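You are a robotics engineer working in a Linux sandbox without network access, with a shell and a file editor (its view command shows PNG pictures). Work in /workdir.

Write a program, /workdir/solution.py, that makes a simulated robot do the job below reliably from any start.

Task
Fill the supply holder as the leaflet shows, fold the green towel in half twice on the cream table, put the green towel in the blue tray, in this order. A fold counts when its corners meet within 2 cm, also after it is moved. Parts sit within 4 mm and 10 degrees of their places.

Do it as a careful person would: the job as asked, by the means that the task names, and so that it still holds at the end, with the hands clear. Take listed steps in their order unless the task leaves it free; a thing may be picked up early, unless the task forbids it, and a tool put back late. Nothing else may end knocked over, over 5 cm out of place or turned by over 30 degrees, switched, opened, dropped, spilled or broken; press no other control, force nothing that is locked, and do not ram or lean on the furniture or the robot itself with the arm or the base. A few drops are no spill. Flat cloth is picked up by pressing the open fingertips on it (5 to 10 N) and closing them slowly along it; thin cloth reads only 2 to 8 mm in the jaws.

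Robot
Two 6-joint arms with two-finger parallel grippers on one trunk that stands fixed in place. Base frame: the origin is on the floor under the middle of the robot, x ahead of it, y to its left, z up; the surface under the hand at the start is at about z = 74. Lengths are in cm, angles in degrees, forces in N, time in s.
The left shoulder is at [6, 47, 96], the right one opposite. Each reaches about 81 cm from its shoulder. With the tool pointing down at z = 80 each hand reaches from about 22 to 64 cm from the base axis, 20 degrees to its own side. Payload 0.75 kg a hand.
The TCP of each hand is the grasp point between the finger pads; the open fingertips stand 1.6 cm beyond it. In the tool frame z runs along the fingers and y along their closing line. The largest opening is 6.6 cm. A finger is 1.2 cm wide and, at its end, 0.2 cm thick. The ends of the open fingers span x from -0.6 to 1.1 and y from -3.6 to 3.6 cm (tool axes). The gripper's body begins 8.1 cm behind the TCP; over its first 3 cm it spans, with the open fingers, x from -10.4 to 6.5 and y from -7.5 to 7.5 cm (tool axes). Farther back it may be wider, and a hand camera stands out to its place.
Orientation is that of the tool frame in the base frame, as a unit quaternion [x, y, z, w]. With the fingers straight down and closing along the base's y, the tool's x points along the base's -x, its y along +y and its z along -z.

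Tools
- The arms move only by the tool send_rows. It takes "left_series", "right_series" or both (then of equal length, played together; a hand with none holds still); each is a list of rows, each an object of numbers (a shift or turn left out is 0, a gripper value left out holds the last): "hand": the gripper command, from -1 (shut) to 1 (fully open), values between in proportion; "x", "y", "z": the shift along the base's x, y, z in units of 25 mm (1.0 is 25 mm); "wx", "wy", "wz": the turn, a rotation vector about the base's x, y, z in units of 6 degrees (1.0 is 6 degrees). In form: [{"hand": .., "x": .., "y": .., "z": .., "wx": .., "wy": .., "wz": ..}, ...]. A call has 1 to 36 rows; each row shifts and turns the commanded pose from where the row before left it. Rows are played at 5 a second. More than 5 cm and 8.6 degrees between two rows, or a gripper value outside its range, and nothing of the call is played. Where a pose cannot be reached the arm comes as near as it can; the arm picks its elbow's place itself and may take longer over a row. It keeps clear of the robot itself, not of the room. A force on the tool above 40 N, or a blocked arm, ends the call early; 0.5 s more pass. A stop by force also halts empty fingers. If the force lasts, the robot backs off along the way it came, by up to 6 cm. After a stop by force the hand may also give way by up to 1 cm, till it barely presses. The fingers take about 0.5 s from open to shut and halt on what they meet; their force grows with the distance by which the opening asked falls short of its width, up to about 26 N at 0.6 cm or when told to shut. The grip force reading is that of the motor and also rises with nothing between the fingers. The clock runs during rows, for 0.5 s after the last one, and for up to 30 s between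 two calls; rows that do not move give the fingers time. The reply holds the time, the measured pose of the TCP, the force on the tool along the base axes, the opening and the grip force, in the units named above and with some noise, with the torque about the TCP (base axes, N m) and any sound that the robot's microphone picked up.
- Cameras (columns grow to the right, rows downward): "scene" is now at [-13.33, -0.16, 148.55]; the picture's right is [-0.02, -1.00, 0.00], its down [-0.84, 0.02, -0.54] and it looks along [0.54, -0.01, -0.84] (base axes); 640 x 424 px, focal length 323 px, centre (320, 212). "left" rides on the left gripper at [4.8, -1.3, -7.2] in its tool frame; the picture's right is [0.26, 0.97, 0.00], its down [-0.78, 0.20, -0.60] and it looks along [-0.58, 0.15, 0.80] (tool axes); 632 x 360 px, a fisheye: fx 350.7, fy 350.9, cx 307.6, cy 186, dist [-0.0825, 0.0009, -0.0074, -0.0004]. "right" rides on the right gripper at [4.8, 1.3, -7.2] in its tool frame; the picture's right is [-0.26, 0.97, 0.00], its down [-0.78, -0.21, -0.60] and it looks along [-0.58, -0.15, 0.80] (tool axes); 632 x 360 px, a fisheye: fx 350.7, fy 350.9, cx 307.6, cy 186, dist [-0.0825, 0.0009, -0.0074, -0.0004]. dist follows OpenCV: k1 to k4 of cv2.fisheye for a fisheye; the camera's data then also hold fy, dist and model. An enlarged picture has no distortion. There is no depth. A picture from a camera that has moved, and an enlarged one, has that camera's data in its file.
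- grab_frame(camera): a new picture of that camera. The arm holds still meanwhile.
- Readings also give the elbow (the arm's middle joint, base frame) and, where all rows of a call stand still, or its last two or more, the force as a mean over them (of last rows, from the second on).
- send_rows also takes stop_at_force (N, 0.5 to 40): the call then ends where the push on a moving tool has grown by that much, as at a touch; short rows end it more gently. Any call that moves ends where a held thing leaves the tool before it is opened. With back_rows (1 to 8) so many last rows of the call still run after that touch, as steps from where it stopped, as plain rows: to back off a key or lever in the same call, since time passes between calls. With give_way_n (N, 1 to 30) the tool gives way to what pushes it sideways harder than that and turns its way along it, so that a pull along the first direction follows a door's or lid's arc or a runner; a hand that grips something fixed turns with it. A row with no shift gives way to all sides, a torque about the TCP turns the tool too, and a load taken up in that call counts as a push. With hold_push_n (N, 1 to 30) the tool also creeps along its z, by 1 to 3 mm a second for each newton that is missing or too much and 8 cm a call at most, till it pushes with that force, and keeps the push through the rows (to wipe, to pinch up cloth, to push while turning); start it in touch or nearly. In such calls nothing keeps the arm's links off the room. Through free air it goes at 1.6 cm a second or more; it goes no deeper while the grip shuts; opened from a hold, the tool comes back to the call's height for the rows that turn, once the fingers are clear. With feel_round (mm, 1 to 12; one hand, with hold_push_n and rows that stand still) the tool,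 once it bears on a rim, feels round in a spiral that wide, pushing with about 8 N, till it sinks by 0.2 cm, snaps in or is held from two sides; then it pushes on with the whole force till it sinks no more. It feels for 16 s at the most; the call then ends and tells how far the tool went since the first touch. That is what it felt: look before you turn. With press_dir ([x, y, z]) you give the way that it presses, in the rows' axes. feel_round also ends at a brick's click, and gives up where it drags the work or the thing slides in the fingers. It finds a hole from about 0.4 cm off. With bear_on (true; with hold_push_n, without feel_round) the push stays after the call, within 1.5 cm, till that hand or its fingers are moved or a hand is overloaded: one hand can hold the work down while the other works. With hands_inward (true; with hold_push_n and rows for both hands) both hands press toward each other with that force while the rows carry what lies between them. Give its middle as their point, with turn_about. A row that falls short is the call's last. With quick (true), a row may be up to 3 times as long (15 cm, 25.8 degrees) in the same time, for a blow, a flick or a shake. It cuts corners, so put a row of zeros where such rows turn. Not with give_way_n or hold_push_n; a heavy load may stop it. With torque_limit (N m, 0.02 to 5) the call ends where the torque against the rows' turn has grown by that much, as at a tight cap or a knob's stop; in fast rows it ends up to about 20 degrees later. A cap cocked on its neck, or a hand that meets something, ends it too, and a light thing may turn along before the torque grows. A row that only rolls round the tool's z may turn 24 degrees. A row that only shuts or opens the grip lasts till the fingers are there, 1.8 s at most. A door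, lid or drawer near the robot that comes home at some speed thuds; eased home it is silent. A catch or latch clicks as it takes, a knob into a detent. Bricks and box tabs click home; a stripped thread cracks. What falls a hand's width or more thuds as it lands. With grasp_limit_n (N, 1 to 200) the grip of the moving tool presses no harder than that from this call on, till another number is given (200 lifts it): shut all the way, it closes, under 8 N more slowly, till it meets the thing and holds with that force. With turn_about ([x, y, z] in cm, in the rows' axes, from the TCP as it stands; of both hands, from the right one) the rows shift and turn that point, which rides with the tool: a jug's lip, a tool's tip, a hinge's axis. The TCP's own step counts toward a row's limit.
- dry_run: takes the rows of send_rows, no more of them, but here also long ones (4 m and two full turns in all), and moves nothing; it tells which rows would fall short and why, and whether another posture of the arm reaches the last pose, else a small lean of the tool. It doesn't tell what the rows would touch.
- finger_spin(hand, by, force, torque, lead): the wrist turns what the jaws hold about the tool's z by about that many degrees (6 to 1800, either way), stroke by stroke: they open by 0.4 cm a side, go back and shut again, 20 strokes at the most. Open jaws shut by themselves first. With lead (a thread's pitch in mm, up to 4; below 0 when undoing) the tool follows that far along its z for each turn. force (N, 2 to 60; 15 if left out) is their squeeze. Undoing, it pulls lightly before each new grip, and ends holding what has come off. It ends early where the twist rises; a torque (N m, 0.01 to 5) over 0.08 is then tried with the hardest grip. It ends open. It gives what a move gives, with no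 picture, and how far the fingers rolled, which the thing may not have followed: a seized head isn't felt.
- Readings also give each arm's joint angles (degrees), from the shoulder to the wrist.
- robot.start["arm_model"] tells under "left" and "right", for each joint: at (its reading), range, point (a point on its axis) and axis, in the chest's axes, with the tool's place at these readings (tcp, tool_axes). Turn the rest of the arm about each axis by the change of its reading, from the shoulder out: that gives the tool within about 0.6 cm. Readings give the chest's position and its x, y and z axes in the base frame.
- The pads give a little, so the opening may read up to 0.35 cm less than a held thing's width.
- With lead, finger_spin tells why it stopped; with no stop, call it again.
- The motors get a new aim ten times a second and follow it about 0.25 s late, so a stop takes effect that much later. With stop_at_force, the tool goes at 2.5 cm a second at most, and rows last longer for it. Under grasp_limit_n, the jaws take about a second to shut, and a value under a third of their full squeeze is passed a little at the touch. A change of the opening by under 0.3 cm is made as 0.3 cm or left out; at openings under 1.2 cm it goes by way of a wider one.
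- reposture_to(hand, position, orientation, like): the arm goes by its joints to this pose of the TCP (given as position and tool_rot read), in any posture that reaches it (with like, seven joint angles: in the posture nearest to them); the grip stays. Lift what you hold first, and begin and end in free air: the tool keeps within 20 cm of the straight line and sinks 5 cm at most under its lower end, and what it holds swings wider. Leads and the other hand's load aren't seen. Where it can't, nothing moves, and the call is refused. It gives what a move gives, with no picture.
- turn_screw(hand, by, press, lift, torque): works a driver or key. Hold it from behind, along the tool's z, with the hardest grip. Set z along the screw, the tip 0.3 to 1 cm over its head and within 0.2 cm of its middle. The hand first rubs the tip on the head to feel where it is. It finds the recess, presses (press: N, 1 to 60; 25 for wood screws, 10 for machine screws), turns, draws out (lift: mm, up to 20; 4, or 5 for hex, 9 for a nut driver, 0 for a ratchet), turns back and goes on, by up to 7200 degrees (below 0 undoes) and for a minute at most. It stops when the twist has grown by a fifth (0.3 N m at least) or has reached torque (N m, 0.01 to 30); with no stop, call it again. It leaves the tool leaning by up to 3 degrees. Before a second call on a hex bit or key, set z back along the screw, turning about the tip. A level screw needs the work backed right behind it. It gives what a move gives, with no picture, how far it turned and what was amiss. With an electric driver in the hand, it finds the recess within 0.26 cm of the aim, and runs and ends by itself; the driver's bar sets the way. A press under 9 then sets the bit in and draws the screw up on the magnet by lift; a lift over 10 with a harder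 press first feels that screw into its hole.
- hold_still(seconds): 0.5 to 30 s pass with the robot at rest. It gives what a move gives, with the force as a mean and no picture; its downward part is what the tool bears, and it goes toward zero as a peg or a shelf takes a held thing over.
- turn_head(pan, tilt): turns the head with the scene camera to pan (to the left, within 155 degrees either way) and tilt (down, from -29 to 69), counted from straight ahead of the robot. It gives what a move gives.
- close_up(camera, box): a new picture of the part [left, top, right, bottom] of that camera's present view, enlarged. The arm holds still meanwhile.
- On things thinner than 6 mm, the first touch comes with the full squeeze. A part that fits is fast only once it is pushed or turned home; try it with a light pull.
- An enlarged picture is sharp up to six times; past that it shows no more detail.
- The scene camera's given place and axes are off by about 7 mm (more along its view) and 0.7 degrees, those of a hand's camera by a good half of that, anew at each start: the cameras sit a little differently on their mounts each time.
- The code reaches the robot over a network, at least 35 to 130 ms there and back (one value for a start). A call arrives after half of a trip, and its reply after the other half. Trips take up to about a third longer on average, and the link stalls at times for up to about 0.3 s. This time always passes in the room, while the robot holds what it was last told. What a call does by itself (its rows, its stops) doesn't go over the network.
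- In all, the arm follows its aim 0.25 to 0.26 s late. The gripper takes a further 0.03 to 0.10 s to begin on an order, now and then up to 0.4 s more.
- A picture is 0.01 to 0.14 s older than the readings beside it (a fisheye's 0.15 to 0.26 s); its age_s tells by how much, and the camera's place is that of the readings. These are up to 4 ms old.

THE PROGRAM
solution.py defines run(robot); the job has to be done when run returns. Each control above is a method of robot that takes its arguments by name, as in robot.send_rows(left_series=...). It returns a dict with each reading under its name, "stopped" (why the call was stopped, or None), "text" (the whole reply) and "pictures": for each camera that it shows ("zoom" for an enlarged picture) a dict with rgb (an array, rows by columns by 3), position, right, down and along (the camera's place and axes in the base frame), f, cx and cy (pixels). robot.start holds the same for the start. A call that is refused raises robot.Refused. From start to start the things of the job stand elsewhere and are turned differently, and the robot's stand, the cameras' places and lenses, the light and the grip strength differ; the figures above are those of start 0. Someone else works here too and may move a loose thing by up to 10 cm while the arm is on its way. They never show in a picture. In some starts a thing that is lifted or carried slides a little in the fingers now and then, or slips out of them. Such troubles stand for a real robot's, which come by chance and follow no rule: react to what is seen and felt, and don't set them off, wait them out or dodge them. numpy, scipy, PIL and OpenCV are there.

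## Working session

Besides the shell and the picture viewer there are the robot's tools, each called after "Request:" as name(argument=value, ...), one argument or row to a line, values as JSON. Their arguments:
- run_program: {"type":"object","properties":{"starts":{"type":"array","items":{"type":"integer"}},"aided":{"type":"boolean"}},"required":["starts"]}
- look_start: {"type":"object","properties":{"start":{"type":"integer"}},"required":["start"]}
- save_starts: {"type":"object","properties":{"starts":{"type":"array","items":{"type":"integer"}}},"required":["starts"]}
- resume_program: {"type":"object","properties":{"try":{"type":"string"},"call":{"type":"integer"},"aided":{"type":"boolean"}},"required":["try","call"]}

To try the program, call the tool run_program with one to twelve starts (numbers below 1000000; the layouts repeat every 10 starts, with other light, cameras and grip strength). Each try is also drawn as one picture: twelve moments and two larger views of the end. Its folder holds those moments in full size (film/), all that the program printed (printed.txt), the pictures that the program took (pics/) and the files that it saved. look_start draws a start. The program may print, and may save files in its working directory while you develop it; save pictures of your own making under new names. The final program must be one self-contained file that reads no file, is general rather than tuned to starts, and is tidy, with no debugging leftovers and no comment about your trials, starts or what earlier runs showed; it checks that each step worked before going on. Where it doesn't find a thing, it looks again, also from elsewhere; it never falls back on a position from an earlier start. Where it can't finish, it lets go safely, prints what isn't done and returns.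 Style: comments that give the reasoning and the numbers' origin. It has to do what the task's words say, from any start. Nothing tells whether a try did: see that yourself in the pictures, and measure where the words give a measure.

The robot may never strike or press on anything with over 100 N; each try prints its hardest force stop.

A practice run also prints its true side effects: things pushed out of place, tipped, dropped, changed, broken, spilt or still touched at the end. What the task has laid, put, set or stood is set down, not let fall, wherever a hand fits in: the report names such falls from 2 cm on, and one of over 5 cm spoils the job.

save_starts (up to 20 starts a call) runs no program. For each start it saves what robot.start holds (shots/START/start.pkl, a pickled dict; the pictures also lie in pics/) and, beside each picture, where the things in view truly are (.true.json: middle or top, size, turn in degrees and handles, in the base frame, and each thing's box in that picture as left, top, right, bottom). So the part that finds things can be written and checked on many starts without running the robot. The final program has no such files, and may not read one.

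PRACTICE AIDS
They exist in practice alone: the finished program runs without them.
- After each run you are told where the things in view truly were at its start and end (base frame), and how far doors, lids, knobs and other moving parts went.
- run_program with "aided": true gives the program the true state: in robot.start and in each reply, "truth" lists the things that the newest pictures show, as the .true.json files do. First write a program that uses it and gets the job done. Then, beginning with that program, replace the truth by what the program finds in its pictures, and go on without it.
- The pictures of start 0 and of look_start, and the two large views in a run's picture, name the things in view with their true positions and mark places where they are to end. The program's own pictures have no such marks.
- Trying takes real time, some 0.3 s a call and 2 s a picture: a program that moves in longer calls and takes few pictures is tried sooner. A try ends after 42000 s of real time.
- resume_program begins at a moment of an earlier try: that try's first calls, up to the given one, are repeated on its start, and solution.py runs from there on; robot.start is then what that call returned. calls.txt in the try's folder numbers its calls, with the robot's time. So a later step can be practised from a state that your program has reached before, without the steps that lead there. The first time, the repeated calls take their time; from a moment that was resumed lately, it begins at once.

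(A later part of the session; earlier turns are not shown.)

Request:
run_program(
  starts=[0,1,2],
  aided=true,
)

```text
start 0: the program ran to its end; ended at 4 s after 4 calls; force stops 0; side effects: none; picture: runs/002_start0/film.png
truly, at the start (base frame, cm): green wire spool middle [43.4, 43.2, 75.5], turned -92.0 degrees; red wire spool middle [40.3, 54.5, 75.5], turned -176.0 degrees; black wire spool middle [36.3, 27.5, 75.5], turned -26.0 degrees; glue bottle middle [49.8, 50.3, 77.9], turned -51.0 degrees; blue fuse jar middle [36.3, 34.7, 76.1], turned -118.0 degrees; yellow grease pot middle [34.6, 42.6, 75.6], turned 12.0 degrees; green towel middle [42.1, 2.2, 74.1], its own corners [[26.1, 21.8, 74.1], [29.5, -18.2, 74.1], [57.2, -16.9, 74.1], [53.8, 23.1, 74.1]], 100% lying open; cream table top [60.0, 1.5, 74.0], turned -90.0 degrees; towel tray top [45.0, -33.0, 74.4], turned -90.0 degrees; blue tray middle [45.0, -33.0, 75.7], turned -90.0 degrees; leaflet middle [75.4, 29.7, 87.3], turned -102.0 degrees
truly, at the end (base frame, cm): green wire spool middle [43.4, 43.2, 75.5], turned -92.0 degrees; red wire spool middle [40.3, 54.5, 75.5], turned -176.0 degrees; black wire spool middle [36.3, 27.5, 75.5], turned -26.0 degrees; glue bottle middle [49.8, 50.3, 77.9], turned -51.0 degrees; blue fuse jar middle [36.3, 34.7, 76.1], turned -118.0 degrees; yellow grease pot middle [34.6, 42.6, 75.6], turned 12.0 degrees; green towel middle [42.1, 2.2, 74.1], its own corners [[26.1, 21.8, 74.1], [29.5, -18.2, 74.1], [57.2, -16.9, 74.1], [53.8, 23.1, 74.1]], 100% lying open; cream table top [60.0, 1.5, 74.0], turned -90.0 degrees; towel tray top [45.0, -33.0, 74.4], turned -90.0 degrees; blue tray middle [45.0, -33.0, 75.7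], turned -90.0 degrees
118.0, 'tilt': 0, 'foot_top_z': [74.0, 78.2]}, {'name': 'yellow grease pot', 'centre': [34.6, 42.6, 75.6], 'size': [4.3, 4.3, 3.3], 'yaw': 12.0, 'tilt': 0, 'foot_top_z': [74.0, 77.3]}, {'name': 'green towel', 'centre': [42.1, 2.2, 74.1], 'corners': [[29.5, -18.2, 74.1], [57.2, -16.9, 74.1], [53.8, 23.1, 74.1], [26.1, 21.8, 74.1]], 'top_z': 74.2, 'own_corners': [[26.1, 21.8, 74.1], [29.5, -18.2, 74.1], [57.2, -16.9, 74.1], [53.8, 23.1, 74.1]], 'lies_open': 1.0}, {'name': 'cream table', 'top': [60.0, 1.5, 74.0], 'size': [118.0, 68.0], 'yaw': -90.0}, {'name': 'towel tray', 'top': [45.0, -33.0, 74.4], 'size': [19.4, 25.4], 'yaw': -90.0}, {'name': 'blue tray', 'centre': [45.0, -33.0, 75.7], 'size': [20.0, 26.0, 3.5], 'yaw': -90.0, 'tilt': 0, 'foot_top_z': [74.0, 77.5]}, {'name': 'leaflet', 'centre': [75.4, 29.7, 87.3], 'size': [42.0, 19.3, 26.5], 'yaw': -102.0, 'tilt': 0, 'foot_top_z': [74.0, 100.5]}]
t: 2.2
left_position: [27.78, 48.77, 106.55]
left_tool_rot: [0.0, 1.0, 0.0, -0.006]
left_force: [2.5, -0.5, 0.7]
left_ft_torque: [-0.05, -0.01, 0.04]
left_grip_width: 6.59
left_gripper_force: 0.0
left_joint angles: [-4.6, -26.2, 0.0, 114.3, 0.0, 92.6, -4.7]
left_elbow: [-1.9, 46.41, 125.59]
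right_position: [28.65, -26.32, 102.67]
right_tool_rot: [-0.004, 1.0, -0.006, -0.006]
right_force: [3.3, 2.6, 1.2]
right_ft_torque: [0.0, -0.09, -0.09]
right_grip_width: 6.59
right_gripper_force: 0.2
right_joint angles: [42.5, -8.8, 0.0, 106.3, 0.0, 83.5, 42.0]
right_elbow: [6.99, -46.1, 126.6]
left joints allow a turn about the tool's z of: [170.0, -180.0]
right joints allow a turn about the tool's z of: [130.0, -210.0]
chest position: [0.01, -0.02, 96.01]
chest axes: [[1.0, 0.0, 0.0], [0.0, 1.0, 0.0], [0.0, 0.0, 1.0]]
head pan, tilt: [-1.3, 57.6] []
t: 3.5
left_position: [27.74, 48.79, 106.56]
left_tool_rot: [0.001, 1.0, 0.0, -0.007]
left_force: [2.6, 0.0, 0.7]
left_ft_torque: [0.01, -0.05, 0.04]
left_grip_width: 6.59
left_gripper_force: 0.1
left_joint angles: [-4.7, -26.2, 0.0, 114.3, 0.0, 92.7, -4.8]
left_elbow: [-1.89, 46.41, 125.52]
right_position: [28.59, -26.34, 102.64]
right_tool_rot: [-0.005, 1.0, -0.007, -0.007]
right_force: [2.7, 2.6, 0.3]
right_ft_torque: [0.04, -0.07, -0.04]
right_grip_width: 6.59
right_gripper_force: 0.1
right_joint angles: [42.4, -8.9, 0.0, 106.4, 0.0, 83.6, 41.9]
right_elbow: [6.89, -46.2, 126.61]
chest position: [0.01, -0.02, 96.01]
chest axes: [[1.0, 0.0, 0.0], [0.0, 1.0, 0.0], [0.0, 0.0, 1.0]]
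head pan, tilt: [20.0, 42.0] []
taken ['scene']

start 1: the program ran to its end; ended at 4 s after 4 calls; force stops 0; side effects: none; picture: runs/002_start1/film.png
truly, at the start (base frame, cm): green wire spool middle [42.2, 47.9, 75.5], turned -106.0 degrees; red wire spool middle [43.5, 39.5, 75.5], turned 169.0 degrees; black wire spool middle [41.1, 29.8, 75.5], turned 156.0 degrees; glue bottle middle [32.7, 34.9, 77.9], turned -107.0 degrees; blue fuse jar middle [29.2, 43.0, 76.1], turned 176.0 degrees; yellow grease pot middle [32.2, 53.2, 75.6], turned 138.0 degrees; green towel middle [50.4, 0.6, 74.1], its own corners [[35.0, 20.6, 74.1], [37.2, -19.4, 74.1], [64.9, -19.0, 74.1], [62.7, 21.1, 74.1]], 100% lying open; cream table top [60.0, 1.5, 74.0], turned -90.0 degrees; towel tray top [45.0, -33.0, 74.4], turned -90.0 degrees; blue tray middle [45.0, -33.0, 75.7], turned -90.0 degrees
truly, at the end (base frame, cm): green wire spool middle [42.2, 47.9, 75.5], turned -106.0 degrees; red wire spool middle [43.5, 39.5, 75.5], turned 169.0 degrees; black wire spool middle [41.1, 29.8, 75.5], turned 156.0 degrees; glue bottle middle [32.7, 34.9, 77.9], turned -107.0 degrees; blue fuse jar middle [29.2, 43.0, 76.1], turned 176.0 degrees; yellow grease pot middle [32.2, 53.2, 75.6], turned 138.0 degrees; green towel middle [50.4, 0.6, 74.1], its own corners [[35.0, 20.6, 74.1], [37.2, -19.4, 74.1], [64.9, -19.0, 74.1], [62.7, 21.1, 74.1]], 100% lying open; cream table top [60.0, 1.5, 74.0], turned -90.0 degrees; towel tray top [45.0, -33.0, 74.4], turned -90.0 degrees; blue tray middle [45.0, -33.0, 75.7], turned -90.0 degrees
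lt': 0, 'foot_top_z': [74.0, 81.8]}, {'name': 'blue fuse jar', 'centre': [29.2, 43.0, 76.1], 'size': [3.6, 3.6, 4.2], 'yaw': 176.0, 'tilt': 0, 'foot_top_z': [74.0, 78.2]}, {'name': 'yellow grease pot', 'centre': [32.2, 53.2, 75.6], 'size': [4.3, 4.3, 3.3], 'yaw': 138.0, 'tilt': 0, 'foot_top_z': [74.0, 77.3]}, {'name': 'green towel', 'centre': [50.4, 0.6, 74.1], 'corners': [[37.2, -19.4, 74.1], [64.9, -19.0, 74.1], [62.7, 21.1, 74.1], [35.0, 20.6, 74.1]], 'top_z': 74.2, 'own_corners': [[35.0, 20.6, 74.1], [37.2, -19.4, 74.1], [64.9, -19.0, 74.1], [62.7, 21.1, 74.1]], 'lies_open': 1.0}, {'name': 'cream table', 'top': [60.0, 1.5, 74.0], 'size': [118.0, 68.0], 'yaw': -90.0}, {'name': 'towel tray', 'top': [45.0, -33.0, 74.4], 'size': [19.4, 25.4], 'yaw': -90.0}, {'name': 'blue tray', 'centre': [45.0, -33.0, 75.7], 'size': [20.0, 26.0, 3.5], 'yaw': -90.0, 'tilt': 0, 'foot_top_z': [74.0, 77.5]}]
t: 2.2
left_position: [26.29, 50.33, 115.15]
left_tool_rot: [0.001, 1.0, -0.001, -0.012]
left_force: [0.8, -0.2, -3.2]
left_ft_torque: [-0.05, -0.05, 0.08]
left_grip_width: 6.59
left_gripper_force: 0.0
left_joint angles: [-9.2, -25.3, 0.0, 97.0, -0.2, 109.8, -9.3]
left_elbow: [-1.29, 45.8, 125.71]
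right_position: [29.27, -21.81, 102.46]
right_tool_rot: [-0.003, 1.0, -0.004, -0.004]
right_force: [3.0, 3.3, 1.1]
right_ft_torque: [0.03, -0.08, -0.05]
right_grip_width: 6.59
right_gripper_force: 0.1
right_joint angles: [47.2, -2.2, 0.0, 99.4, 0.1, 83.6, 46.7]
right_elbow: [9.21, -43.51, 126.2]
left joints allow a turn about the tool's z of: [160.0, -180.0]
right joints allow a turn about the tool's z of: [120.0, -220.0]
chest position: [0.01, 0.02, 96.0]
chest axes: [[1.0, 0.0, 0.0], [0.0, 1.0, 0.0], [0.0, 0.0, 1.0]]
head pan, tilt: [3.8, 53.8] []
t: 3.5
left_position: [26.26, 50.36, 115.21]
left_tool_rot: [0.001, 1.0, -0.001, -0.012]
left_force: [0.2, -1.8, -2.9]
left_ft_torque: [-0.01, -0.07, 0.05]
left_grip_width: 6.59
left_gripper_force: 0.0
left_joint angles: [-9.2, -25.3, 0.0, 96.8, -0.2, 109.9, -9.5]
left_elbow: [-1.29, 45.8, 125.71]
right_position: [29.17, -21.94, 102.44]
right_tool_rot: [-0.004, 1.0, -0.006, -0.006]
right_force: [1.7, 2.5, 0.0]
right_ft_torque: [0.08, -0.03, -0.01]
right_grip_width: 6.59
right_gripper_force: 0.1
right_joint angles: [47.2, -2.3, 0.0, 99.6, 0.0, 83.8, 46.7]
right_elbow: [9.21, -43.51, 126.2]
chest position: [0.01, 0.02, 96.0]
chest axes: [[1.0, 0.0, 0.0], [0.0, 1.0, 0.0], [0.0, 0.0, 1.0]]
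head pan, tilt: [19.9, 42.0] []
taken ['scene']

start 2: the program ran to its end; ended at 4 s after 4 calls; force stops 0; side effects: none; picture: runs/002_start2/film.png
truly, at the start (base frame, cm): green wire spool middle [55.9, 51.4, 75.5], turned 69.0 degrees; red wire spool middle [49.5, 28.3, 75.5], turned -66.0 degrees; black wire spool middle [38.4, 42.5, 75.5], turned -151.0 degrees; glue bottle middle [38.4, 33.8, 77.9], turned 65.0 degrees; blue fuse jar middle [33.7, 53.8, 76.1], turned 80.0 degrees; yellow grease pot middle [43.2, 53.1, 75.6], turned -28.0 degrees; green towel middle [51.9, 0.5, 74.1], its own corners [[34.6, 18.9, 74.1], [40.8, -20.8, 74.1], [68.3, -17.5, 74.1], [62.1, 22.1, 74.1]], 100% lying open; cream table top [65.0, 1.5, 74.0], turned -90.0 degrees; towel tray top [50.0, -33.0, 74.4], turned -90.0 degrees; blue tray middle [50.0, -33.0, 75.7], turned -90.0 degrees
truly, at the end (base frame, cm): green wire spool middle [55.9, 51.4, 75.5], turned 69.0 degrees; red wire spool middle [49.5, 28.3, 75.5], turned -66.0 degrees; black wire spool middle [38.4, 42.5, 75.5], turned -151.0 degrees; glue bottle middle [38.4, 33.8, 77.9], turned 65.0 degrees; blue fuse jar middle [33.7, 53.8, 76.1], turned 80.0 degrees; yellow grease pot middle [43.2, 53.1, 75.6], turned -28.0 degrees; green towel middle [51.9, 0.5, 74.1], its own corners [[34.6, 18.9, 74.1], [40.8, -20.8, 74.1], [68.3, -17.5, 74.1], [62.1, 22.1, 74.1]], 100% lying open; cream table top [65.0, 1.5, 74.0], turned -90.0 degrees; towel tray top [50.0, -33.0, 74.4], turned -90.0 degrees; blue tray middle [50.0, -33.0, 75.7], turned -90.0 degrees
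, 'tilt': 0, 'foot_top_z': [74.0, 81.8]}, {'name': 'blue fuse jar', 'centre': [33.7, 53.8, 76.1], 'size': [3.6, 3.6, 4.2], 'yaw': 80.0, 'tilt': 0, 'foot_top_z': [74.0, 78.2]}, {'name': 'yellow grease pot', 'centre': [43.2, 53.1, 75.6], 'size': [4.3, 4.3, 3.3], 'yaw': -28.0, 'tilt': 0, 'foot_top_z': [74.0, 77.3]}, {'name': 'green towel', 'centre': [51.9, 0.5, 74.1], 'corners': [[40.8, -20.8, 74.1], [68.3, -17.5, 74.1], [62.1, 22.1, 74.1], [34.6, 18.9, 74.1]], 'top_z': 74.2, 'own_corners': [[34.6, 18.9, 74.1], [40.8, -20.8, 74.1], [68.3, -17.5, 74.1], [62.1, 22.1, 74.1]], 'lies_open': 1.0}, {'name': 'cream table', 'top': [65.0, 1.5, 74.0], 'size': [118.0, 68.0], 'yaw': -90.0}, {'name': 'towel tray', 'top': [50.0, -33.0, 74.4], 'size': [19.4, 25.4], 'yaw': -90.0}, {'name': 'blue tray', 'centre': [50.0, -33.0, 75.7], 'size': [20.0, 26.0, 3.5], 'yaw': -90.0, 'tilt': 0, 'foot_top_z': [74.0, 77.5]}]
t: 2.2
left_position: [33.57, 64.24, 109.18]
left_tool_rot: [-0.001, 1.0, -0.005, -0.01]
left_force: [-3.8, -3.1, -3.7]
left_ft_torque: [-0.01, -0.07, 0.07]
left_grip_width: 6.59
left_gripper_force: 0.1
left_joint angles: [-32.0, -5.4, 0.0, 90.2, -0.1, 96.6, -31.9]
left_elbow: [8.6, 48.59, 126.4]
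right_position: [29.01, -19.2, 102.48]
right_tool_rot: [-0.003, 1.0, -0.006, -0.005]
right_force: [2.8, 3.3, 2.0]
right_ft_torque: [0.06, -0.08, -0.03]
right_grip_width: 6.59
right_gripper_force: 0.1
right_joint angles: [50.3, 1.2, 0.0, 95.3, 0.1, 84.4, 49.9]
right_elbow: [10.2, -41.9, 125.89]
left joints allow a turn about the tool's z of: [140.0, -200.0]
right joints allow a turn about the tool's z of: [120.0, -220.0]
chest position: [0.02, -0.02, 96.01]
chest axes: [[1.0, 0.0, 0.0], [0.0, 1.0, 0.0], [0.0, 0.0, 1.0]]
head pan, tilt: [0.9, 51.4] []
t: 3.5
left_position: [33.6, 64.26, 109.22]
left_tool_rot: [0.0, 1.0, -0.005, -0.01]
left_force: [-3.2, -2.9, -3.5]
left_ft_torque: [0.01, -0.08, 0.07]
left_grip_width: 6.59
left_gripper_force: 0.1
left_joint angles: [-32.0, -5.3, 0.0, 90.1, -0.1, 96.6, -32.0]
left_elbow: [8.72, 48.68, 126.42]
right_position: [28.96, -19.3, 102.45]
right_tool_rot: [-0.003, 1.0, -0.006, -0.006]
right_force: [2.9, 3.9, 0.9]
right_ft_torque: [0.03, -0.06, -0.04]
right_grip_width: 6.59
right_gripper_force: 0.0
right_joint angles: [50.3, 1.1, 0.0, 95.5, 0.1, 84.4, 49.8]
right_elbow: [10.2, -42.01, 125.91]
chest position: [0.02, -0.02, 96.01]
chest axes: [[1.0, 0.0, 0.0], [0.0, 1.0, 0.0], [0.0, 0.0, 1.0]]
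head pan, tilt: [20.0, 41.9] []
taken ['scene']
```

```bash
cd /workdir; ls -R runs/002_start0; cat runs/002_start0/calls.txt; head -c 600 runs/002_start0/printed.txt; cat > solution.py <<'E'
import numpy as np
def run(robot):
    r=robot.send_rows(left_series=[{"y":1.0,"x":-0.3,"z":0.3}]*8,right_series=[{"y":-1.0,"x":-0.3,"z":0.3}]*8)
    r=robot.turn_head(pan=20,tilt=42)
    r=robot.grab_frame(camera='scene')
    p=r['pictures']['scene']
    def proj(P):
        d=np.array(P)-p['position']
        return p['cx']+p['f']*d@p['right']/(d@p['along']),p['cy']+p['f']*d@p['down']/(d@p['along'])
    u,v=proj([76,30,87]); k=p['f']/300
    r2=robot.close_up(camera='scene',box=[int(u-100*k),int(v-70*k),int(u+100*k),int(v+70*k)])
    print(r2['text'],{k:(v if k!='rgb' else v.shape) for k,v in r2['pictures']['zoom'].items()})
    u,v=proj([44,40,74])
    r2=robot.close_up(camera='scene',box=[int(u-90*k),int(v-70*k),int(u+90*k),int(v+70*k)])
E
```

```text
runs/002_start0:
calls.txt
film
film.png
pics
printed.txt
solution.py

runs/002_start0/film:
00_0s.png
01_0s.png
02_0s.png
03_4s.png
04_4s.png
05_4s.png
06_4s.png
07_4s.png
08_4s.png
09_4s.png
10_4s.png
11_4s.png

runs/002_start0/pics:
000_left.json
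000_left.png
000_right.json
000_right.png
000_scene.json
000_scene.png
003_scene.json
003_scene.png
004_zoom.json
004_zoom.png
1 2.2 s send_rows
2 3.5 s turn_head
3 3.6 s grab_frame
4 3.7 s close_up
['Refused', 'start']
[{'name': 'green wire spool', 'centre': [43.4, 43.2, 75.5], 'size': [4.4, 4.4, 3.0], 'yaw': -92.0, 'tilt': 0, 'foot_top_z': [74.0, 77.0]}, {'name': 'red wire spool', 'centre': [40.3, 54.5, 75.5], 'size': [4.4, 4.4, 3.0], 'yaw': -176.0, 'tilt': 0, 'foot_top_z': [74.0, 77.0]}, {'name': 'black wire spool', 'centre': [36.3, 27.5, 75.5], 'size': [4.4, 4.4, 3.0], 'yaw': -26.0, 'tilt': 0, 'foot_top_z': [74.0, 77.0]}, {'name': 'glue bottle', 'centre': [49.8, 50.3, 77.9], 'size': [3.0, 3.0, 7.8], 'yaw': -51.0, 'tilt': 0, 'foot_top_z': [74.0, 81.8]}, {'name': 'blue fuse jar', 'centr
```

Request:
run_program(
  starts=[0,1],
)

```text
start 0: the program ran to its end; ended at 4 s after 5 calls; force stops 0; side effects: none; picture: runs/003_start0/film.png
truly, at the start (base frame, cm): green wire spool middle [43.4, 43.2, 75.5], turned -92.0 degrees; red wire spool middle [40.3, 54.5, 75.5], turned -176.0 degrees; black wire spool middle [36.3, 27.5, 75.5], turned -26.0 degrees; glue bottle middle [49.8, 50.3, 77.9], turned -51.0 degrees; blue fuse jar middle [36.3, 34.7, 76.1], turned -118.0 degrees; yellow grease pot middle [34.6, 42.6, 75.6], turned 12.0 degrees; green towel middle [42.1, 2.2, 74.1], its own corners [[26.1, 21.8, 74.1], [29.5, -18.2, 74.1], [57.2, -16.9, 74.1], [53.8, 23.1, 74.1]], 100% lying open; cream table top [60.0, 1.5, 74.0], turned -90.0 degrees; towel tray top [45.0, -33.0, 74.4], turned -90.0 degrees; blue tray middle [45.0, -33.0, 75.7], turned -90.0 degrees; leaflet middle [75.4, 29.7, 87.3], turned -102.0 degrees
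truly, at the end (base frame, cm): green wire spool middle [43.4, 43.2, 75.5], turned -92.0 degrees; red wire spool middle [40.3, 54.5, 75.5], turned -176.0 degrees; black wire spool middle [36.3, 27.5, 75.5], turned -26.0 degrees; glue bottle middle [49.8, 50.3, 77.9], turned -51.0 degrees; blue fuse jar middle [36.3, 34.7, 76.1], turned -118.0 degrees; yellow grease pot middle [34.6, 42.6, 75.6], turned 12.0 degrees; green towel middle [42.1, 2.2, 74.1], its own corners [[26.1, 21.8, 74.1], [29.5, -18.2, 74.1], [57.2, -16.9, 74.1], [53.8, 23.1, 74.1]], 100% lying open; cream table top [60.0, 1.5, 74.0], turned -90.0 degrees; towel tray top [45.0, -33.0, 74.4], turned -90.0 degrees; blue tray middle [45.0, -33.0, 75.7], turned -90.0 degrees
2.81 times; it has an f, cx and cy of its own {'position': array([-12.28,   3.07, 150.79]), 'right': array([ 0.342 , -0.9397,  0.    ]), 'down': array([-0.6287, -0.2288, -0.7433]), 'along': array([ 0.6984,  0.2542, -0.669 ]), 'f': 907.8, 'cx': 282.1, 'cy': 328.5, 'age_s': 0.124, 'rgb': (424, 640, 3)}

start 1: the program ran to its end; ended at 4 s after 5 calls; force stops 0; side effects: none; picture: runs/003_start1/film.png
truly, at the start (base frame, cm): green wire spool middle [42.2, 47.9, 75.5], turned -106.0 degrees; red wire spool middle [43.5, 39.5, 75.5], turned 169.0 degrees; black wire spool middle [41.1, 29.8, 75.5], turned 156.0 degrees; glue bottle middle [32.7, 34.9, 77.9], turned -107.0 degrees; blue fuse jar middle [29.2, 43.0, 76.1], turned 176.0 degrees; yellow grease pot middle [32.2, 53.2, 75.6], turned 138.0 degrees; green towel middle [50.4, 0.6, 74.1], its own corners [[35.0, 20.6, 74.1], [37.2, -19.4, 74.1], [64.9, -19.0, 74.1], [62.7, 21.1, 74.1]], 100% lying open; cream table top [60.0, 1.5, 74.0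], turned -90.0 degrees; towel tray top [45.0, -33.0, 74.4], turned -90.0 degrees; blue tray middle [45.0, -33.0, 75.7], turned -90.0 degrees
truly, at the end (base frame, cm): green wire spool middle [42.2, 47.9, 75.5], turned -106.0 degrees; red wire spool middle [43.5, 39.5, 75.5], turned 169.0 degrees; black wire spool middle [41.1, 29.8, 75.5], turned 156.0 degrees; glue bottle middle [32.7, 34.9, 77.9], turned -107.0 degrees; blue fuse jar middle [29.2, 43.0, 76.1], turned 176.0 degrees; yellow grease pot middle [32.2, 53.2, 75.6], turned 138.0 degrees; green towel middle [50.4, 0.6, 74.1], its own corners [[35.0, 20.6, 74.1], [37.2, -19.4, 74.1], [64.9, -19.0, 74.1], [62.7, 21.1, 74.1]], 100% lying open; cream table top [60.0, 1.5, 74.0], turned -90.0 degrees; towel tray top [45.0, -33.0, 74.4], turned -90.0 degrees; blue tray middle [45.0, -33.0, 75.7], turned -90.0 degrees
3.09 times; it has an f, cx and cy of its own {'position': array([-12.27,   3.05, 150.79]), 'right': array([ 0.341, -0.94 ,  0.   ]), 'down': array([-0.6291, -0.2282, -0.7431]), 'along': array([ 0.6985,  0.2534, -0.6692]), 'f': 913.6, 'cx': 281.3, 'cy': 331.2, 'age_s': 0.052, 'rgb': (424, 640, 3)}
```

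```bash
cd /workdir; cat > mont.py <<'E'
import sys
from PIL import Image, ImageDraw
def mont(files,out,cols=2,scale=1.0,label=True):
    ims=[Image.open(f).convert('RGB') for f in files]
    ims=[i.resize((int(i.width*scale),int(i.height*scale)),Image.LANCZOS) for i in ims]
    w=max(i.width for i in ims);h=max(i.height for i in ims)
    rows=(len(ims)+cols-1)//cols
    m=Image.new('RGB',(w*cols,h*rows))
    for k,i in enumerate(ims):
        if label: ImageDraw.Draw(i).text((3,3),'/'.join(files[k].replace('/pics','').split('/')[-2:]),fill=(255,0,255))
        m.paste(i,(k%cols*w,k//cols*h))
    m.save(out)
if __name__=='__main__':
    mont(sys.argv[4:],sys.argv[1],int(sys.argv[2]),float(sys.argv[3]))
E
python3 mont.py pics/a.png 2 1 runs/003_start[01]/pics/00[45]_zoom.png
```

```text
(no output)
```

View /workdir/pics/a.png

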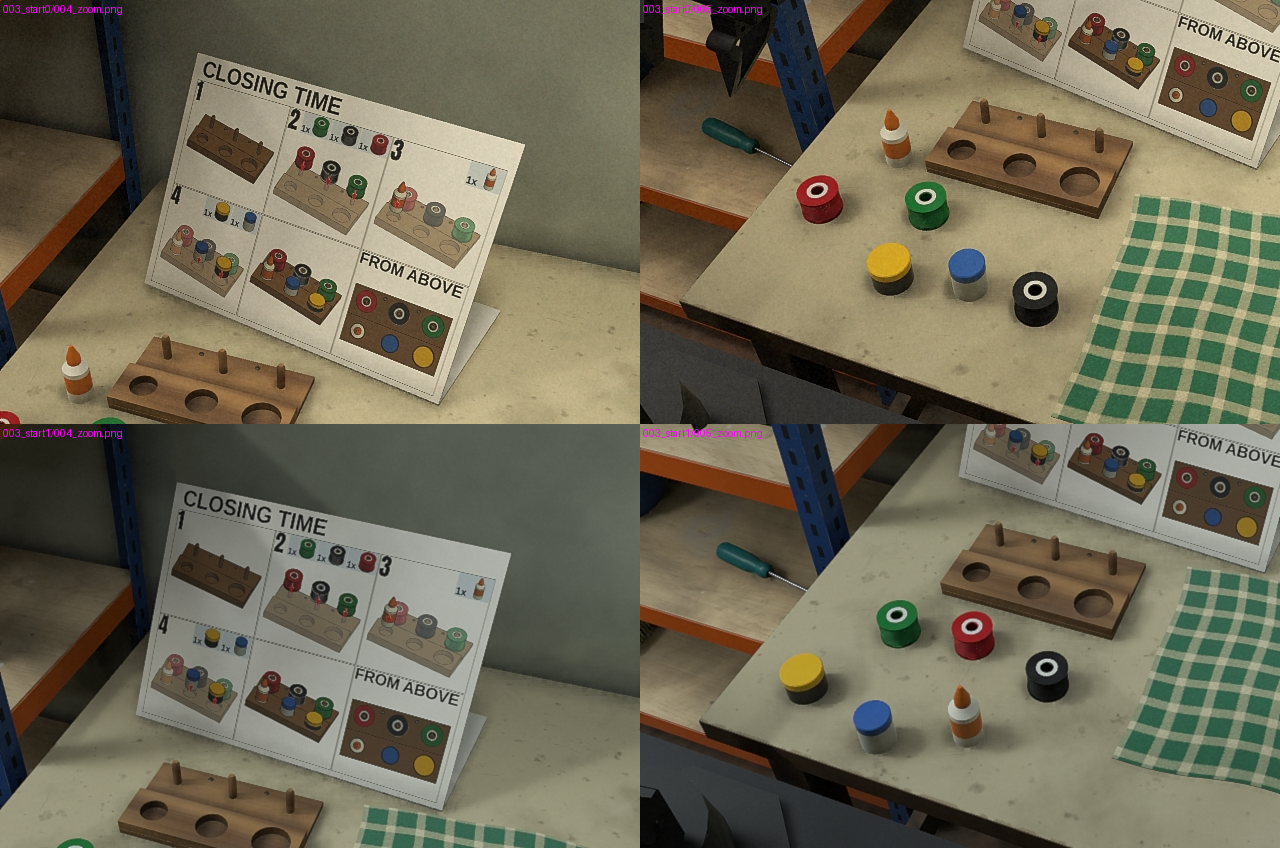

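```bash
mkdir -p /workdir/dev; cd /workdir; cat > dev/base0.py <<'E'
import numpy as np, cv2, json, pickle, time
from scipy.spatial.transform import Rotation as Rot
LOG=open('log.txt','w')
def log(*a):
    print(*a,file=LOG,flush=True)
np.set_printoptions(precision=2,suppress=True,linewidth=200)
DOWN=np.diag([-1.,1,-1])
def rot(v): return Rot.from_rotvec(np.radians(v)).as_matrix()
def rvec(R): return np.degrees(Rot.from_matrix(R).as_rotvec())
def proj(p,P):
    d=np.array(P,float)-p['position']
    return np.array([p['cx']+p['f']*d@p['right']/(d@p['along']),p['cy']+p['f']*d@p['down']/(d@p['along'])])
class Rec:
    def __init__(s,robot):
        s.r=robot; s.start=robot.start; s.last=dict(robot.start); s.calls=[]; s.Refused=robot.Refused
    def __getattr__(s,name):
        def f(**k):
            r=getattr(s.r,name)(**k)
            s.last.update(r)
            s.calls.append((name,k,{a:b for a,b in r.items() if a!='pictures'}))
            return r
        return f
    def save(s): pickle.dump(s.calls,open('calls.pkl','wb'))
    def pose(s,h): return np.array(s.last[h+'_position']),Rot.from_quat(s.last[h+'_tool_rot']).as_matrix()
def rows(d,w=(0,0,0),step=3.,n=None,hand=None):
    d=np.array(d,float);w=np.array(w,float)
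    n=n or max(1,int(np.ceil(max(np.linalg.norm(d)/step,np.linalg.norm(w)/6))))
    r=dict(zip(['x','y','z','wx','wy','wz'],[float(v) for v in np.r_[d/2.5,w/6]/n]))
    if hand is not None: r['hand']=hand
    return [dict(r) for _ in range(n)]
def goto(rb,h,p,R=DOWN,it=1,step=3.,**k):
    for _ in range(it):
        p0,R0=rb.pose(h)
        r=rb.send_rows(**{h+'_series':rows(np.array(p)-p0,rvec(R@R0.T),step)},**k)
    p0,R0=rb.pose(h)
    log('goto',h,np.array(p,float),'err',p0-p,rvec(R0@R.T),'F',r[h+'_force'],r['stopped'],'t',r['t'])
    return r
def zoom_at(rb,sc,P,half):
    u,v=proj(sc,P)
    return rb.close_up(camera='scene',box=[int(u-half),int(v-half*0.66),int(u+half),int(v+half*0.66)])['pictures']['zoom']
E
cat dev/base0.py > solution.py; cat >> solution.py <<'E'
def run(robot):
    rb=Rec(robot)
    goto(rb,'left',[25,55,108]); goto(rb,'right',[28,-40,105])
    rb.turn_head(pan=15,tilt=48)
    sc=rb.grab_frame(camera='scene')['pictures']['scene']
    zoom_at(rb,sc,[52,36,75],54)
    zoom_at(rb,sc,[40,42,75],75)
    zoom_at(rb,sc,[42,2,74],120)
    goto(rb,'left',[48,36,100])
    for i in range(3):
        r=rb.send_rows(left_series=[{}]*2); log('zero',r['left_position'])
    for d in [(0.1,0,0)]*8+[(-0.1,0,0)]*8+[(0,0.1,0)]*8+[(0,-0.1,0)]*8+[(0,0,0.1)]*8+[(0,0,-0.1)]*8:
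        r=rb.send_rows(left_series=rows(d)); log('step',d,r['left_position'],r['left_force'],r['left_joint angles'])
    for p,w in [([48,36,100],0),([52,36,92],0),([50,36,86],0),([52,44,86],0),([52,28,86],0),([50,36,90],40),([50,36,90],-40),([40,40,95],0)]:
        goto(rb,'left',p,rot([0,0,w])@DOWN,it=2)
        rb.grab_frame(camera='left')
    zoom_at(rb,sc,[40,40,97],70)
    rb.send_rows(left_series=[{'hand':-1}]*3)
    rb.grab_frame(camera='left')
    rb.send_rows(left_series=[{'hand':0}]*3)
    r=rb.grab_frame(camera='left'); log(r.keys(), rb.last['left_grip_width'])
    r=rb.close_up(camera='left',box=[200,60,420,200]); log(r['text'],{k:(v if k!='rgb' else v.shape) for k,v in r['pictures']['zoom'].items()})
    log(rb.dry_run(left_series=[{'x':12,'y':-8,'z':-7}]))
    rb.save()
E
```

```text
(no output)
```

Request:
run_program(
  starts=[0],
  aided=true,
)

```text
start 0: the program ran to its end; ended at 75 s after 90 calls; force stops 0; side effects: none; picture: runs/004_start0/film.png
truly, at the start (base frame, cm): green wire spool middle [43.4, 43.2, 75.5], turned -92.0 degrees; red wire spool middle [40.3, 54.5, 75.5], turned -176.0 degrees; black wire spool middle [36.3, 27.5, 75.5], turned -26.0 degrees; glue bottle middle [49.8, 50.3, 77.9], turned -51.0 degrees; blue fuse jar middle [36.3, 34.7, 76.1], turned -118.0 degrees; yellow grease pot middle [34.6, 42.6, 75.6], turned 12.0 degrees; green towel middle [42.1, 2.2, 74.1], its own corners [[26.1, 21.8, 74.1], [29.5, -18.2, 74.1], [57.2, -16.9, 74.1], [53.8, 23.1, 74.1]], 100% lying open; cream table top [60.0, 1.5, 74.0], turned -90.0 degrees; towel tray top [45.0, -33.0, 74.4], turned -90.0 degrees; blue tray middle [45.0, -33.0, 75.7], turned -90.0 degrees; leaflet middle [75.4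, 29.7, 87.3], turned -102.0 degrees
truly, at the end (base frame, cm): green wire spool middle [43.4, 43.2, 75.5], turned -92.0 degrees; red wire spool middle [40.3, 54.5, 75.5], turned -176.0 degrees; black wire spool middle [36.3, 27.5, 75.5], turned -26.0 degrees; glue bottle middle [49.8, 50.3, 77.9], turned -51.0 degrees; blue fuse jar middle [36.3, 34.7, 76.1], turned -118.0 degrees; yellow grease pot middle [34.6, 42.6, 75.6], turned 12.0 degrees; green towel middle [42.1, 2.2, 74.1], its own corners [[26.1, 21.8, 74.1], [29.5, -18.2, 74.1], [57.2, -16.9, 74.1], [53.8, 23.1, 74.1]], 100% lying open; cream table top [60.0, 1.5, 74.0], turned -90.0 degrees; towel tray top [45.0, -33.0, 74.4], turned -90.0 degrees; blue tray middle [45.0, -33.0, 75.7], turned -90.0 degrees; leaflet middle [75.4, 29.7, 87.3], turned -102.0 degrees
```

```bash
cd /workdir; ls runs/004_start0 runs/004_start0/pics | tr '\n' ' '; cut -c1-700 runs/004_start0/log.txt
```

```text
runs/004_start0: calls.pkl calls.txt film film.png log.txt pics printed.txt solution.py  runs/004_start0/pics: 000_left.json 000_left.png 000_right.json 000_right.png 000_scene.json 000_scene.png 005_scene.json 005_scene.png 006_zoom.json 006_zoom.png 007_zoom.json 007_zoom.png 008_zoom.json 008_zoom.png 071_left.json 071_left.png 074_left.json 074_left.png 078_left.json 078_left.png 081_left.json 081_left.png 085_left.json 085_left.png 088_left.json 088_left.png 092_left.json 092_left.png 095_left.json 095_left.png 096_zoom.json 096_zoom.png 099_left.json 099_left.png 101_left.json 101_left.png 102_zoom.json 102_zoom.png goto left [ 25.  55. 108.] err [ 0.09 -0.24 -0.24] [-1.03  0.69  0.23] F [0.0, -0.7, -3.0] None t 2.6
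goto right [ 28. -40. 105.] err [0.1  0.37 0.72] [ 0.92  0.   -0.23] F [3.6, 2.2, 2.7] None t 5.6
goto left [ 48.  36. 100.] err [-0.51  0.38 -0.09] [ 0.57  0.   -0.34] F [-5.1, 2.0, -1.7] None t 10.0
zero [47.55, 36.36, 99.93]
zero [47.56, 36.36, 99.94]
zero [47.58, 36.35, 99.95]
step (0.1, 0, 0) [47.65, 36.32, 99.91] [-4.6, 1.8, -2.1] [14.7, 14.5, 0.0, 82.4, -0.6, 83.2, 14.3]
step (0.1, 0, 0) [47.84, 36.26, 99.97] [-5.5, 2.6, -1.8] [14.7, 14.9, 0.0, 81.8, -0.6, 83.5, 14.3]
step (0.1, 0, 0) [47.94, 36.23, 99.91] [-4.2, 1.3, -1.9] [14.7, 15.2, 0.0, 81.6, -0.6, 83.5, 14.3]
step (0.1, 0, 0) [47.98, 36.22, 99.95] [-5.3, 0.7, -1.6] [14.7, 15.2, 0.0, 81.4, -0.6, 83.6, 14.3]
step (0.1, 0, 0) [48.09, 36.2, 100.0] [-5.3, 1.6, -1.6] [14.7, 15.4, 0.0, 81.0, -0.6, 83.8, 14.3]
step (0.1, 0, 0) [48.23, 36.16, 99.91] [-5.6, 1.3, -2.4] [14.7, 15.7, 0.0, 80.8, -0.6, 83.8, 14.3]
step (0.1, 0, 0) [48.34, 36.15, 99.98] [-5.9, 2.2, -2.0] [14.7, 15.9, 0.0, 80.4, -0.6, 83.9, 14.3]
step (0.1, 0, 0) [48.4, 36.15, 99.96] [-5.2, 1.0, -1.9] [14.7, 16.0, 0.0, 80.2, -0.7, 83.9, 14.3]
step (-0.1, 0, 0) [48.42, 36.14, 99.95] [-2.3, 0.9, -0.1] [14.7, 16.1, 0.0, 80.2, -0.7, 83.9, 14.3]
step (-0.1, 0, 0) [48.43, 36.14, 99.96] [0.8, 0.1, 0.5] [14.7, 16.1, 0.0, 80.2, -0.7, 83.9, 14.3]
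step (-0.1, 0, 0) [48.45, 36.14, 99.96] [2.7, -1.3, 1.2] [14.7, 16.1, 0.0, 80.2, -0.7, 83.9, 14.3]
step (-0.1, 0, 0) [48.42, 36.14, 99.79] [4.1, -0.2, 1.2] [14.7, 16.1, 0.0, 80.4, -0.7, 83.7, 14.3]
step (-0.1, 0, 0) [48.33, 36.14, 99.61] [4.5, -1.3, 1.3] [14.7, 16.1, 0.0, 80.8, -0.7, 83.5, 14.3]
step (-0.1, 0, 0) [48.25, 36.17, 99.48] [5.6, -1.6, 2.2] [14.7, 16.1, 0.0, 81.0, -0.7, 83.4, 14.3]
step (-0.1, 0, 0) [48.22, 36.19, 99.43] [7.3, -1.1, 0.7] [14.7, 16.1, 0.0, 81.2, -0.7, 83.4, 14.3]
step (-0.1, 0, 0) [48.05, 36.24, 99.44] [5.4, -1.2, 0.9] [14.7, 15.7, 0.0, 81.6, -0.7, 83.3, 14.3]
step (0, 0.1, 0) [48.05, 36.24, 99.44] [5.9, -1.3, 0.4] [14.7, 15.7, 0.0, 81.7, -0.7, 83.3, 14.3]
step (0, 0.1, 0) [48.0, 36.26, 99.44] [5.4, -2.4, 0.9] [14.7, 15.6, 0.0, 81.8, -0.7, 83.2, 14.3]
step (0, 0.1, 0) [47.95, 36.24, 99.45] [6.8, -2.1, 1.2] [14.7, 15.6, 0.0, 81.8, -0.7, 83.2, 14.3]
step (0, 0.1, 0) [47.94, 36.25, 99.46] [6.2, -2.1, 1.0] [14.7, 15.6, 0.0, 81.8, -0.7, 83.2, 14.3]
step (0, 0.1, 0) [47.98, 36.36, 99.44] [5.7, -2.0, 0.5] [14.6, 15.6, 0.0, 81.9, -0.7, 83.2, 14.2]
step (0, 0.1, 0) [48.0, 36.43, 99.45] [4.9, -1.6, 1.1] [14.4, 15.6, 0.0, 81.9, -0.7, 83.2, 14.1]
step (0, 0.1, 0) [48.01, 36.53, 99.46] [5.4, -2.0, 1.3] [14.3, 15.6, 0.0, 81.9, -0.7, 83.2, 14.0]
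step (0, 0.1, 0) [48.03, 36.61, 99.46] [4.7, -1.5, 0.2] [14.2, 15.5, 0.0, 81.9, -0.7, 83.2, 13.8]
step (0, -0.1, 0) [48.03, 36.62, 99.46] [6.1, -2.0, 0.8] [14.2, 15.5, 0.0, 81.9, -0.7, 83.2, 13.8]
step (0, -0.1, 0) [47.98, 36.63, 99.46] [3.7, -0.9, -1.2] [14.2, 15.5, 0.0, 82.0, -0.7, 83.3, 13.9]
step (0, -0.1, 0) [47.97, 36.63, 99.45] [3.3, -0.9, -0.6] [14.2, 15.5, 0.0, 82.0, -0.7, 83.3, 13.9]
step (0, -0.1, 0) [47.95, 36.63, 99.46] [1.4, -0.5, -1.3] [14.2, 15.5, 0.0, 82.0, -0.7, 83.4, 13.9]
step (0, -0.1, 0) [47.95, 36.62, 99.47] [2.9, 0.1, 0.2] [14.2, 15.5, 0.0, 82.0, -0.7, 83.4, 13.9]
step (0, -0.1, 0) [47.91, 36.45, 99.49] [1.5, 0.6, -0.8] [14.4, 15.4, 0.0, 82.0, -0.7, 83.4, 14.1]
step (0, -0.1, 0) [47.91, 36.44, 99.5] [1.7, 0.3, -1.0] [14.4, 15.4, 0.0, 82.0, -0.7, 83.3, 14.2]
step (0, -0.1, 0) [47.88, 36.35, 99.53] [-0.9, 0.8, -2.2] [14.6, 15.4, 0.0, 82.0, -0.7, 83.3, 14.3]
step (0, 0, 0.1) [47.88, 36.34, 99.54] [-0.6, 1.1, -1.4] [14.6, 15.4, 0.0, 81.9, -0.7, 83.4, 14.3]
step (0, 0, 0.1) [47.82, 36.35, 99.56] [0.0, 0.3, -1.6] [14.6, 15.4, 0.0, 81.9, -0.7, 83.5, 14.3]
step (0, 0, 0.1) [47.79, 36.36, 99.65] [-1.4, -0.2, -2.2] [14.6, 15.4, 0.0, 81.7, -0.7, 83.9, 14.3]
step (0, 0, 0.1) [47.8, 36.36, 99.67] [0.1, 0.0, -2.0] [14.6, 15.4, 0.0, 81.7, -0.7, 83.9, 14.3]
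step (0, 0, 0.1) [47.75, 36.34, 99.75] [-1.3, 0.3, -2.8] [14.6, 15.4, 0.0, 81.6, -0.7, 84.2, 14.3]
step (0, 0, 0.1) [47.8, 36.33, 99.97] [-1.4, -0.3, -1.3] [14.6, 15.4, 0.0, 81.2, -0.7, 84.5, 14.3]
step (0, 0, 0.1) [47.81, 36.33, 100.0] [-0.9, 0.2, -2.7] [14.6, 15.3, 0.0, 81.1, -0.7, 84.5, 14.3]
step (0, 0, 0.1) [47.78, 36.33, 100.04] [-1.5, 0.4, -2.7] [14.6, 15.3, 0.0, 81.1, -0.7, 84.7, 14.3]
step (0, 0, -0.1) [47.83, 36.31, 100.09] [0.5, -0.1, -1.0] [14.6, 15.3, 0.0, 81.0, -0.7, 84.7, 14.4]
step (0, 0, -0.1) [47.86, 36.33, 100.1] [-0.6, 0.5, -1.5] [14.7, 15.3, 0.0, 81.0, -0.7, 84.5, 14.4]
step (0, 0, -0.1) [47.91, 36.31, 100.11] [1.5, -0.8, -0.6] [14.7, 15.3, 0.0, 81.0, -0.7, 84.4, 14.4]
step (0, 0, -0.1) [47.97, 36.27, 100.14] [3.3, -0.9, 0.0] [14.7, 15.3, 0.0, 81.0, -0.7, 84.2, 14.4]
step (0, 0, -0.1) [48.02, 36.25, 100.1] [2.3, -0.1, 0.6] [14.7, 15.3, 0.0, 81.0, -0.7, 84.0, 14.4]
step (0, 0, -0.1) [48.07, 36.23, 100.08] [4.2, -1.4, 1.4] [14.7, 15.3, 0.0, 81.0, -0.7, 83.8, 14.4]
step (0, 0, -0.1) [48.04, 36.24, 99.96] [4.2, -1.0, 2.2] [14.7, 15.3, 0.0, 81.3, -0.7, 83.6, 14.4]
step (0, 0, -0.1) [48.0, 36.25, 99.84] [5.0, -1.8, 2.3] [14.7, 15.3, 0.0, 81.5, -0.7, 83.5, 14.4]
goto left [ 48.  36. 100.] err [-0.04 -0.08 -0.16] [-0.11  0.11  0.34] F [-0.1, 0.5, 0.0] None t 52.3
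goto left [52. 36. 92.] err [ 0.06  0.09 -0.04] [-0.34 -0.34 -0.11] F [-6.0, 0.5, -0.4] None t 54.5
goto left [50. 36. 86.] err [ 0.01  0.06 -0.15] [ 0.11  0.   -0.11] F [1.2, 0.3, 1.8] None t 56.5
goto left [52. 44. 86.] err [-0.13 -0.09 -0.24] [-0.23  0.69 -0.11] F [-3.6, 0.0, -0.6] None t 58.6
goto left [52. 28. 86.] err [0.24 0.19 0.01] [ 0.46 -0.34  0.34] F [-5.1, 3.1, -0.5] None t 61.3
goto left [50. 36. 90.] err [ 0.06 -0.01 -0.01] [0.11 0.04 0.5 ] F [6.4, -1.4, -1.1] None t 64.1
goto left [50. 36. 90.] err [0.34 0.29 0.39] [-0.37 -0.35  0.23] F [-1.3, 0.3, 0.4] None t 68.4
goto left [40. 40. 95.] err [-0.01  0.14  0.07] [ 0.34 -0.11  0.34] F [5.0, -0.9, 1.5] None t 71.2
dict_keys(['stopped', 'text', 'taken', 'truth', 'pictures']) 3.3
2.59 times; it has an f, cx and cy of its own {'position': array([ 35.18,  38.96, 102.34]), 'right': array([-0.27,  0.96,  0.  ]), 'down': array([0.77, 0.22, 0.6 ]), 'along': array([ 0.58,  0.16, -0.8 ]), 'f': 908.6, 'cx': 308.3, 'cy': 478.2, 'age_s': 0.229, 'rgb': (632, 632, 3)}
{'stopped': None, 'text': 'left hand would fall short: row 1 (row 1: joint 2 at its end (1 is at the shoulder); short by 10.0 cm and 0.0 degrees; no clear posture reaches the last pose from here)', 'left hand would fall short': 'row 1 (row 1: joint 2 at its end (1 is at the shoulder); short by 10.0 cm and 0.0 degrees; no clear posture reaches the last pose from here)', 'truth': [{'name': 'green wire spool', 'centre': [43.4, 43.2, 75.5], 'size': [4.4, 4.4, 3.0], 'yaw': -92.0, 'tilt': 0, 'foot_top_z': [74.0, 77.0]}, {'name': 'red wire spool', 'centre': [40.3, 54.5, 75.5], 'size': [4.4, 4.4, 3.0], 'yaw': -176.0, 'tilt': 0, 'foot_top_z': [74.0, 77.0]}, {'name': 'black wire spool', 'centre': [36.
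```

```bash
cd /workdir; P=runs/004_start0/pics; python3 mont.py pics/a.png 2 1 $P/074_left.png $P/078_left.png $P/081_left.png $P/088_left.png $P/099_left.png $P/101_left.png;  python3 mont.py pics/b.png 2 1 $P/006_zoom.png $P/008_zoom.png $P/096_zoom.png $P/005_scene.png
```

```text
(no output)
```

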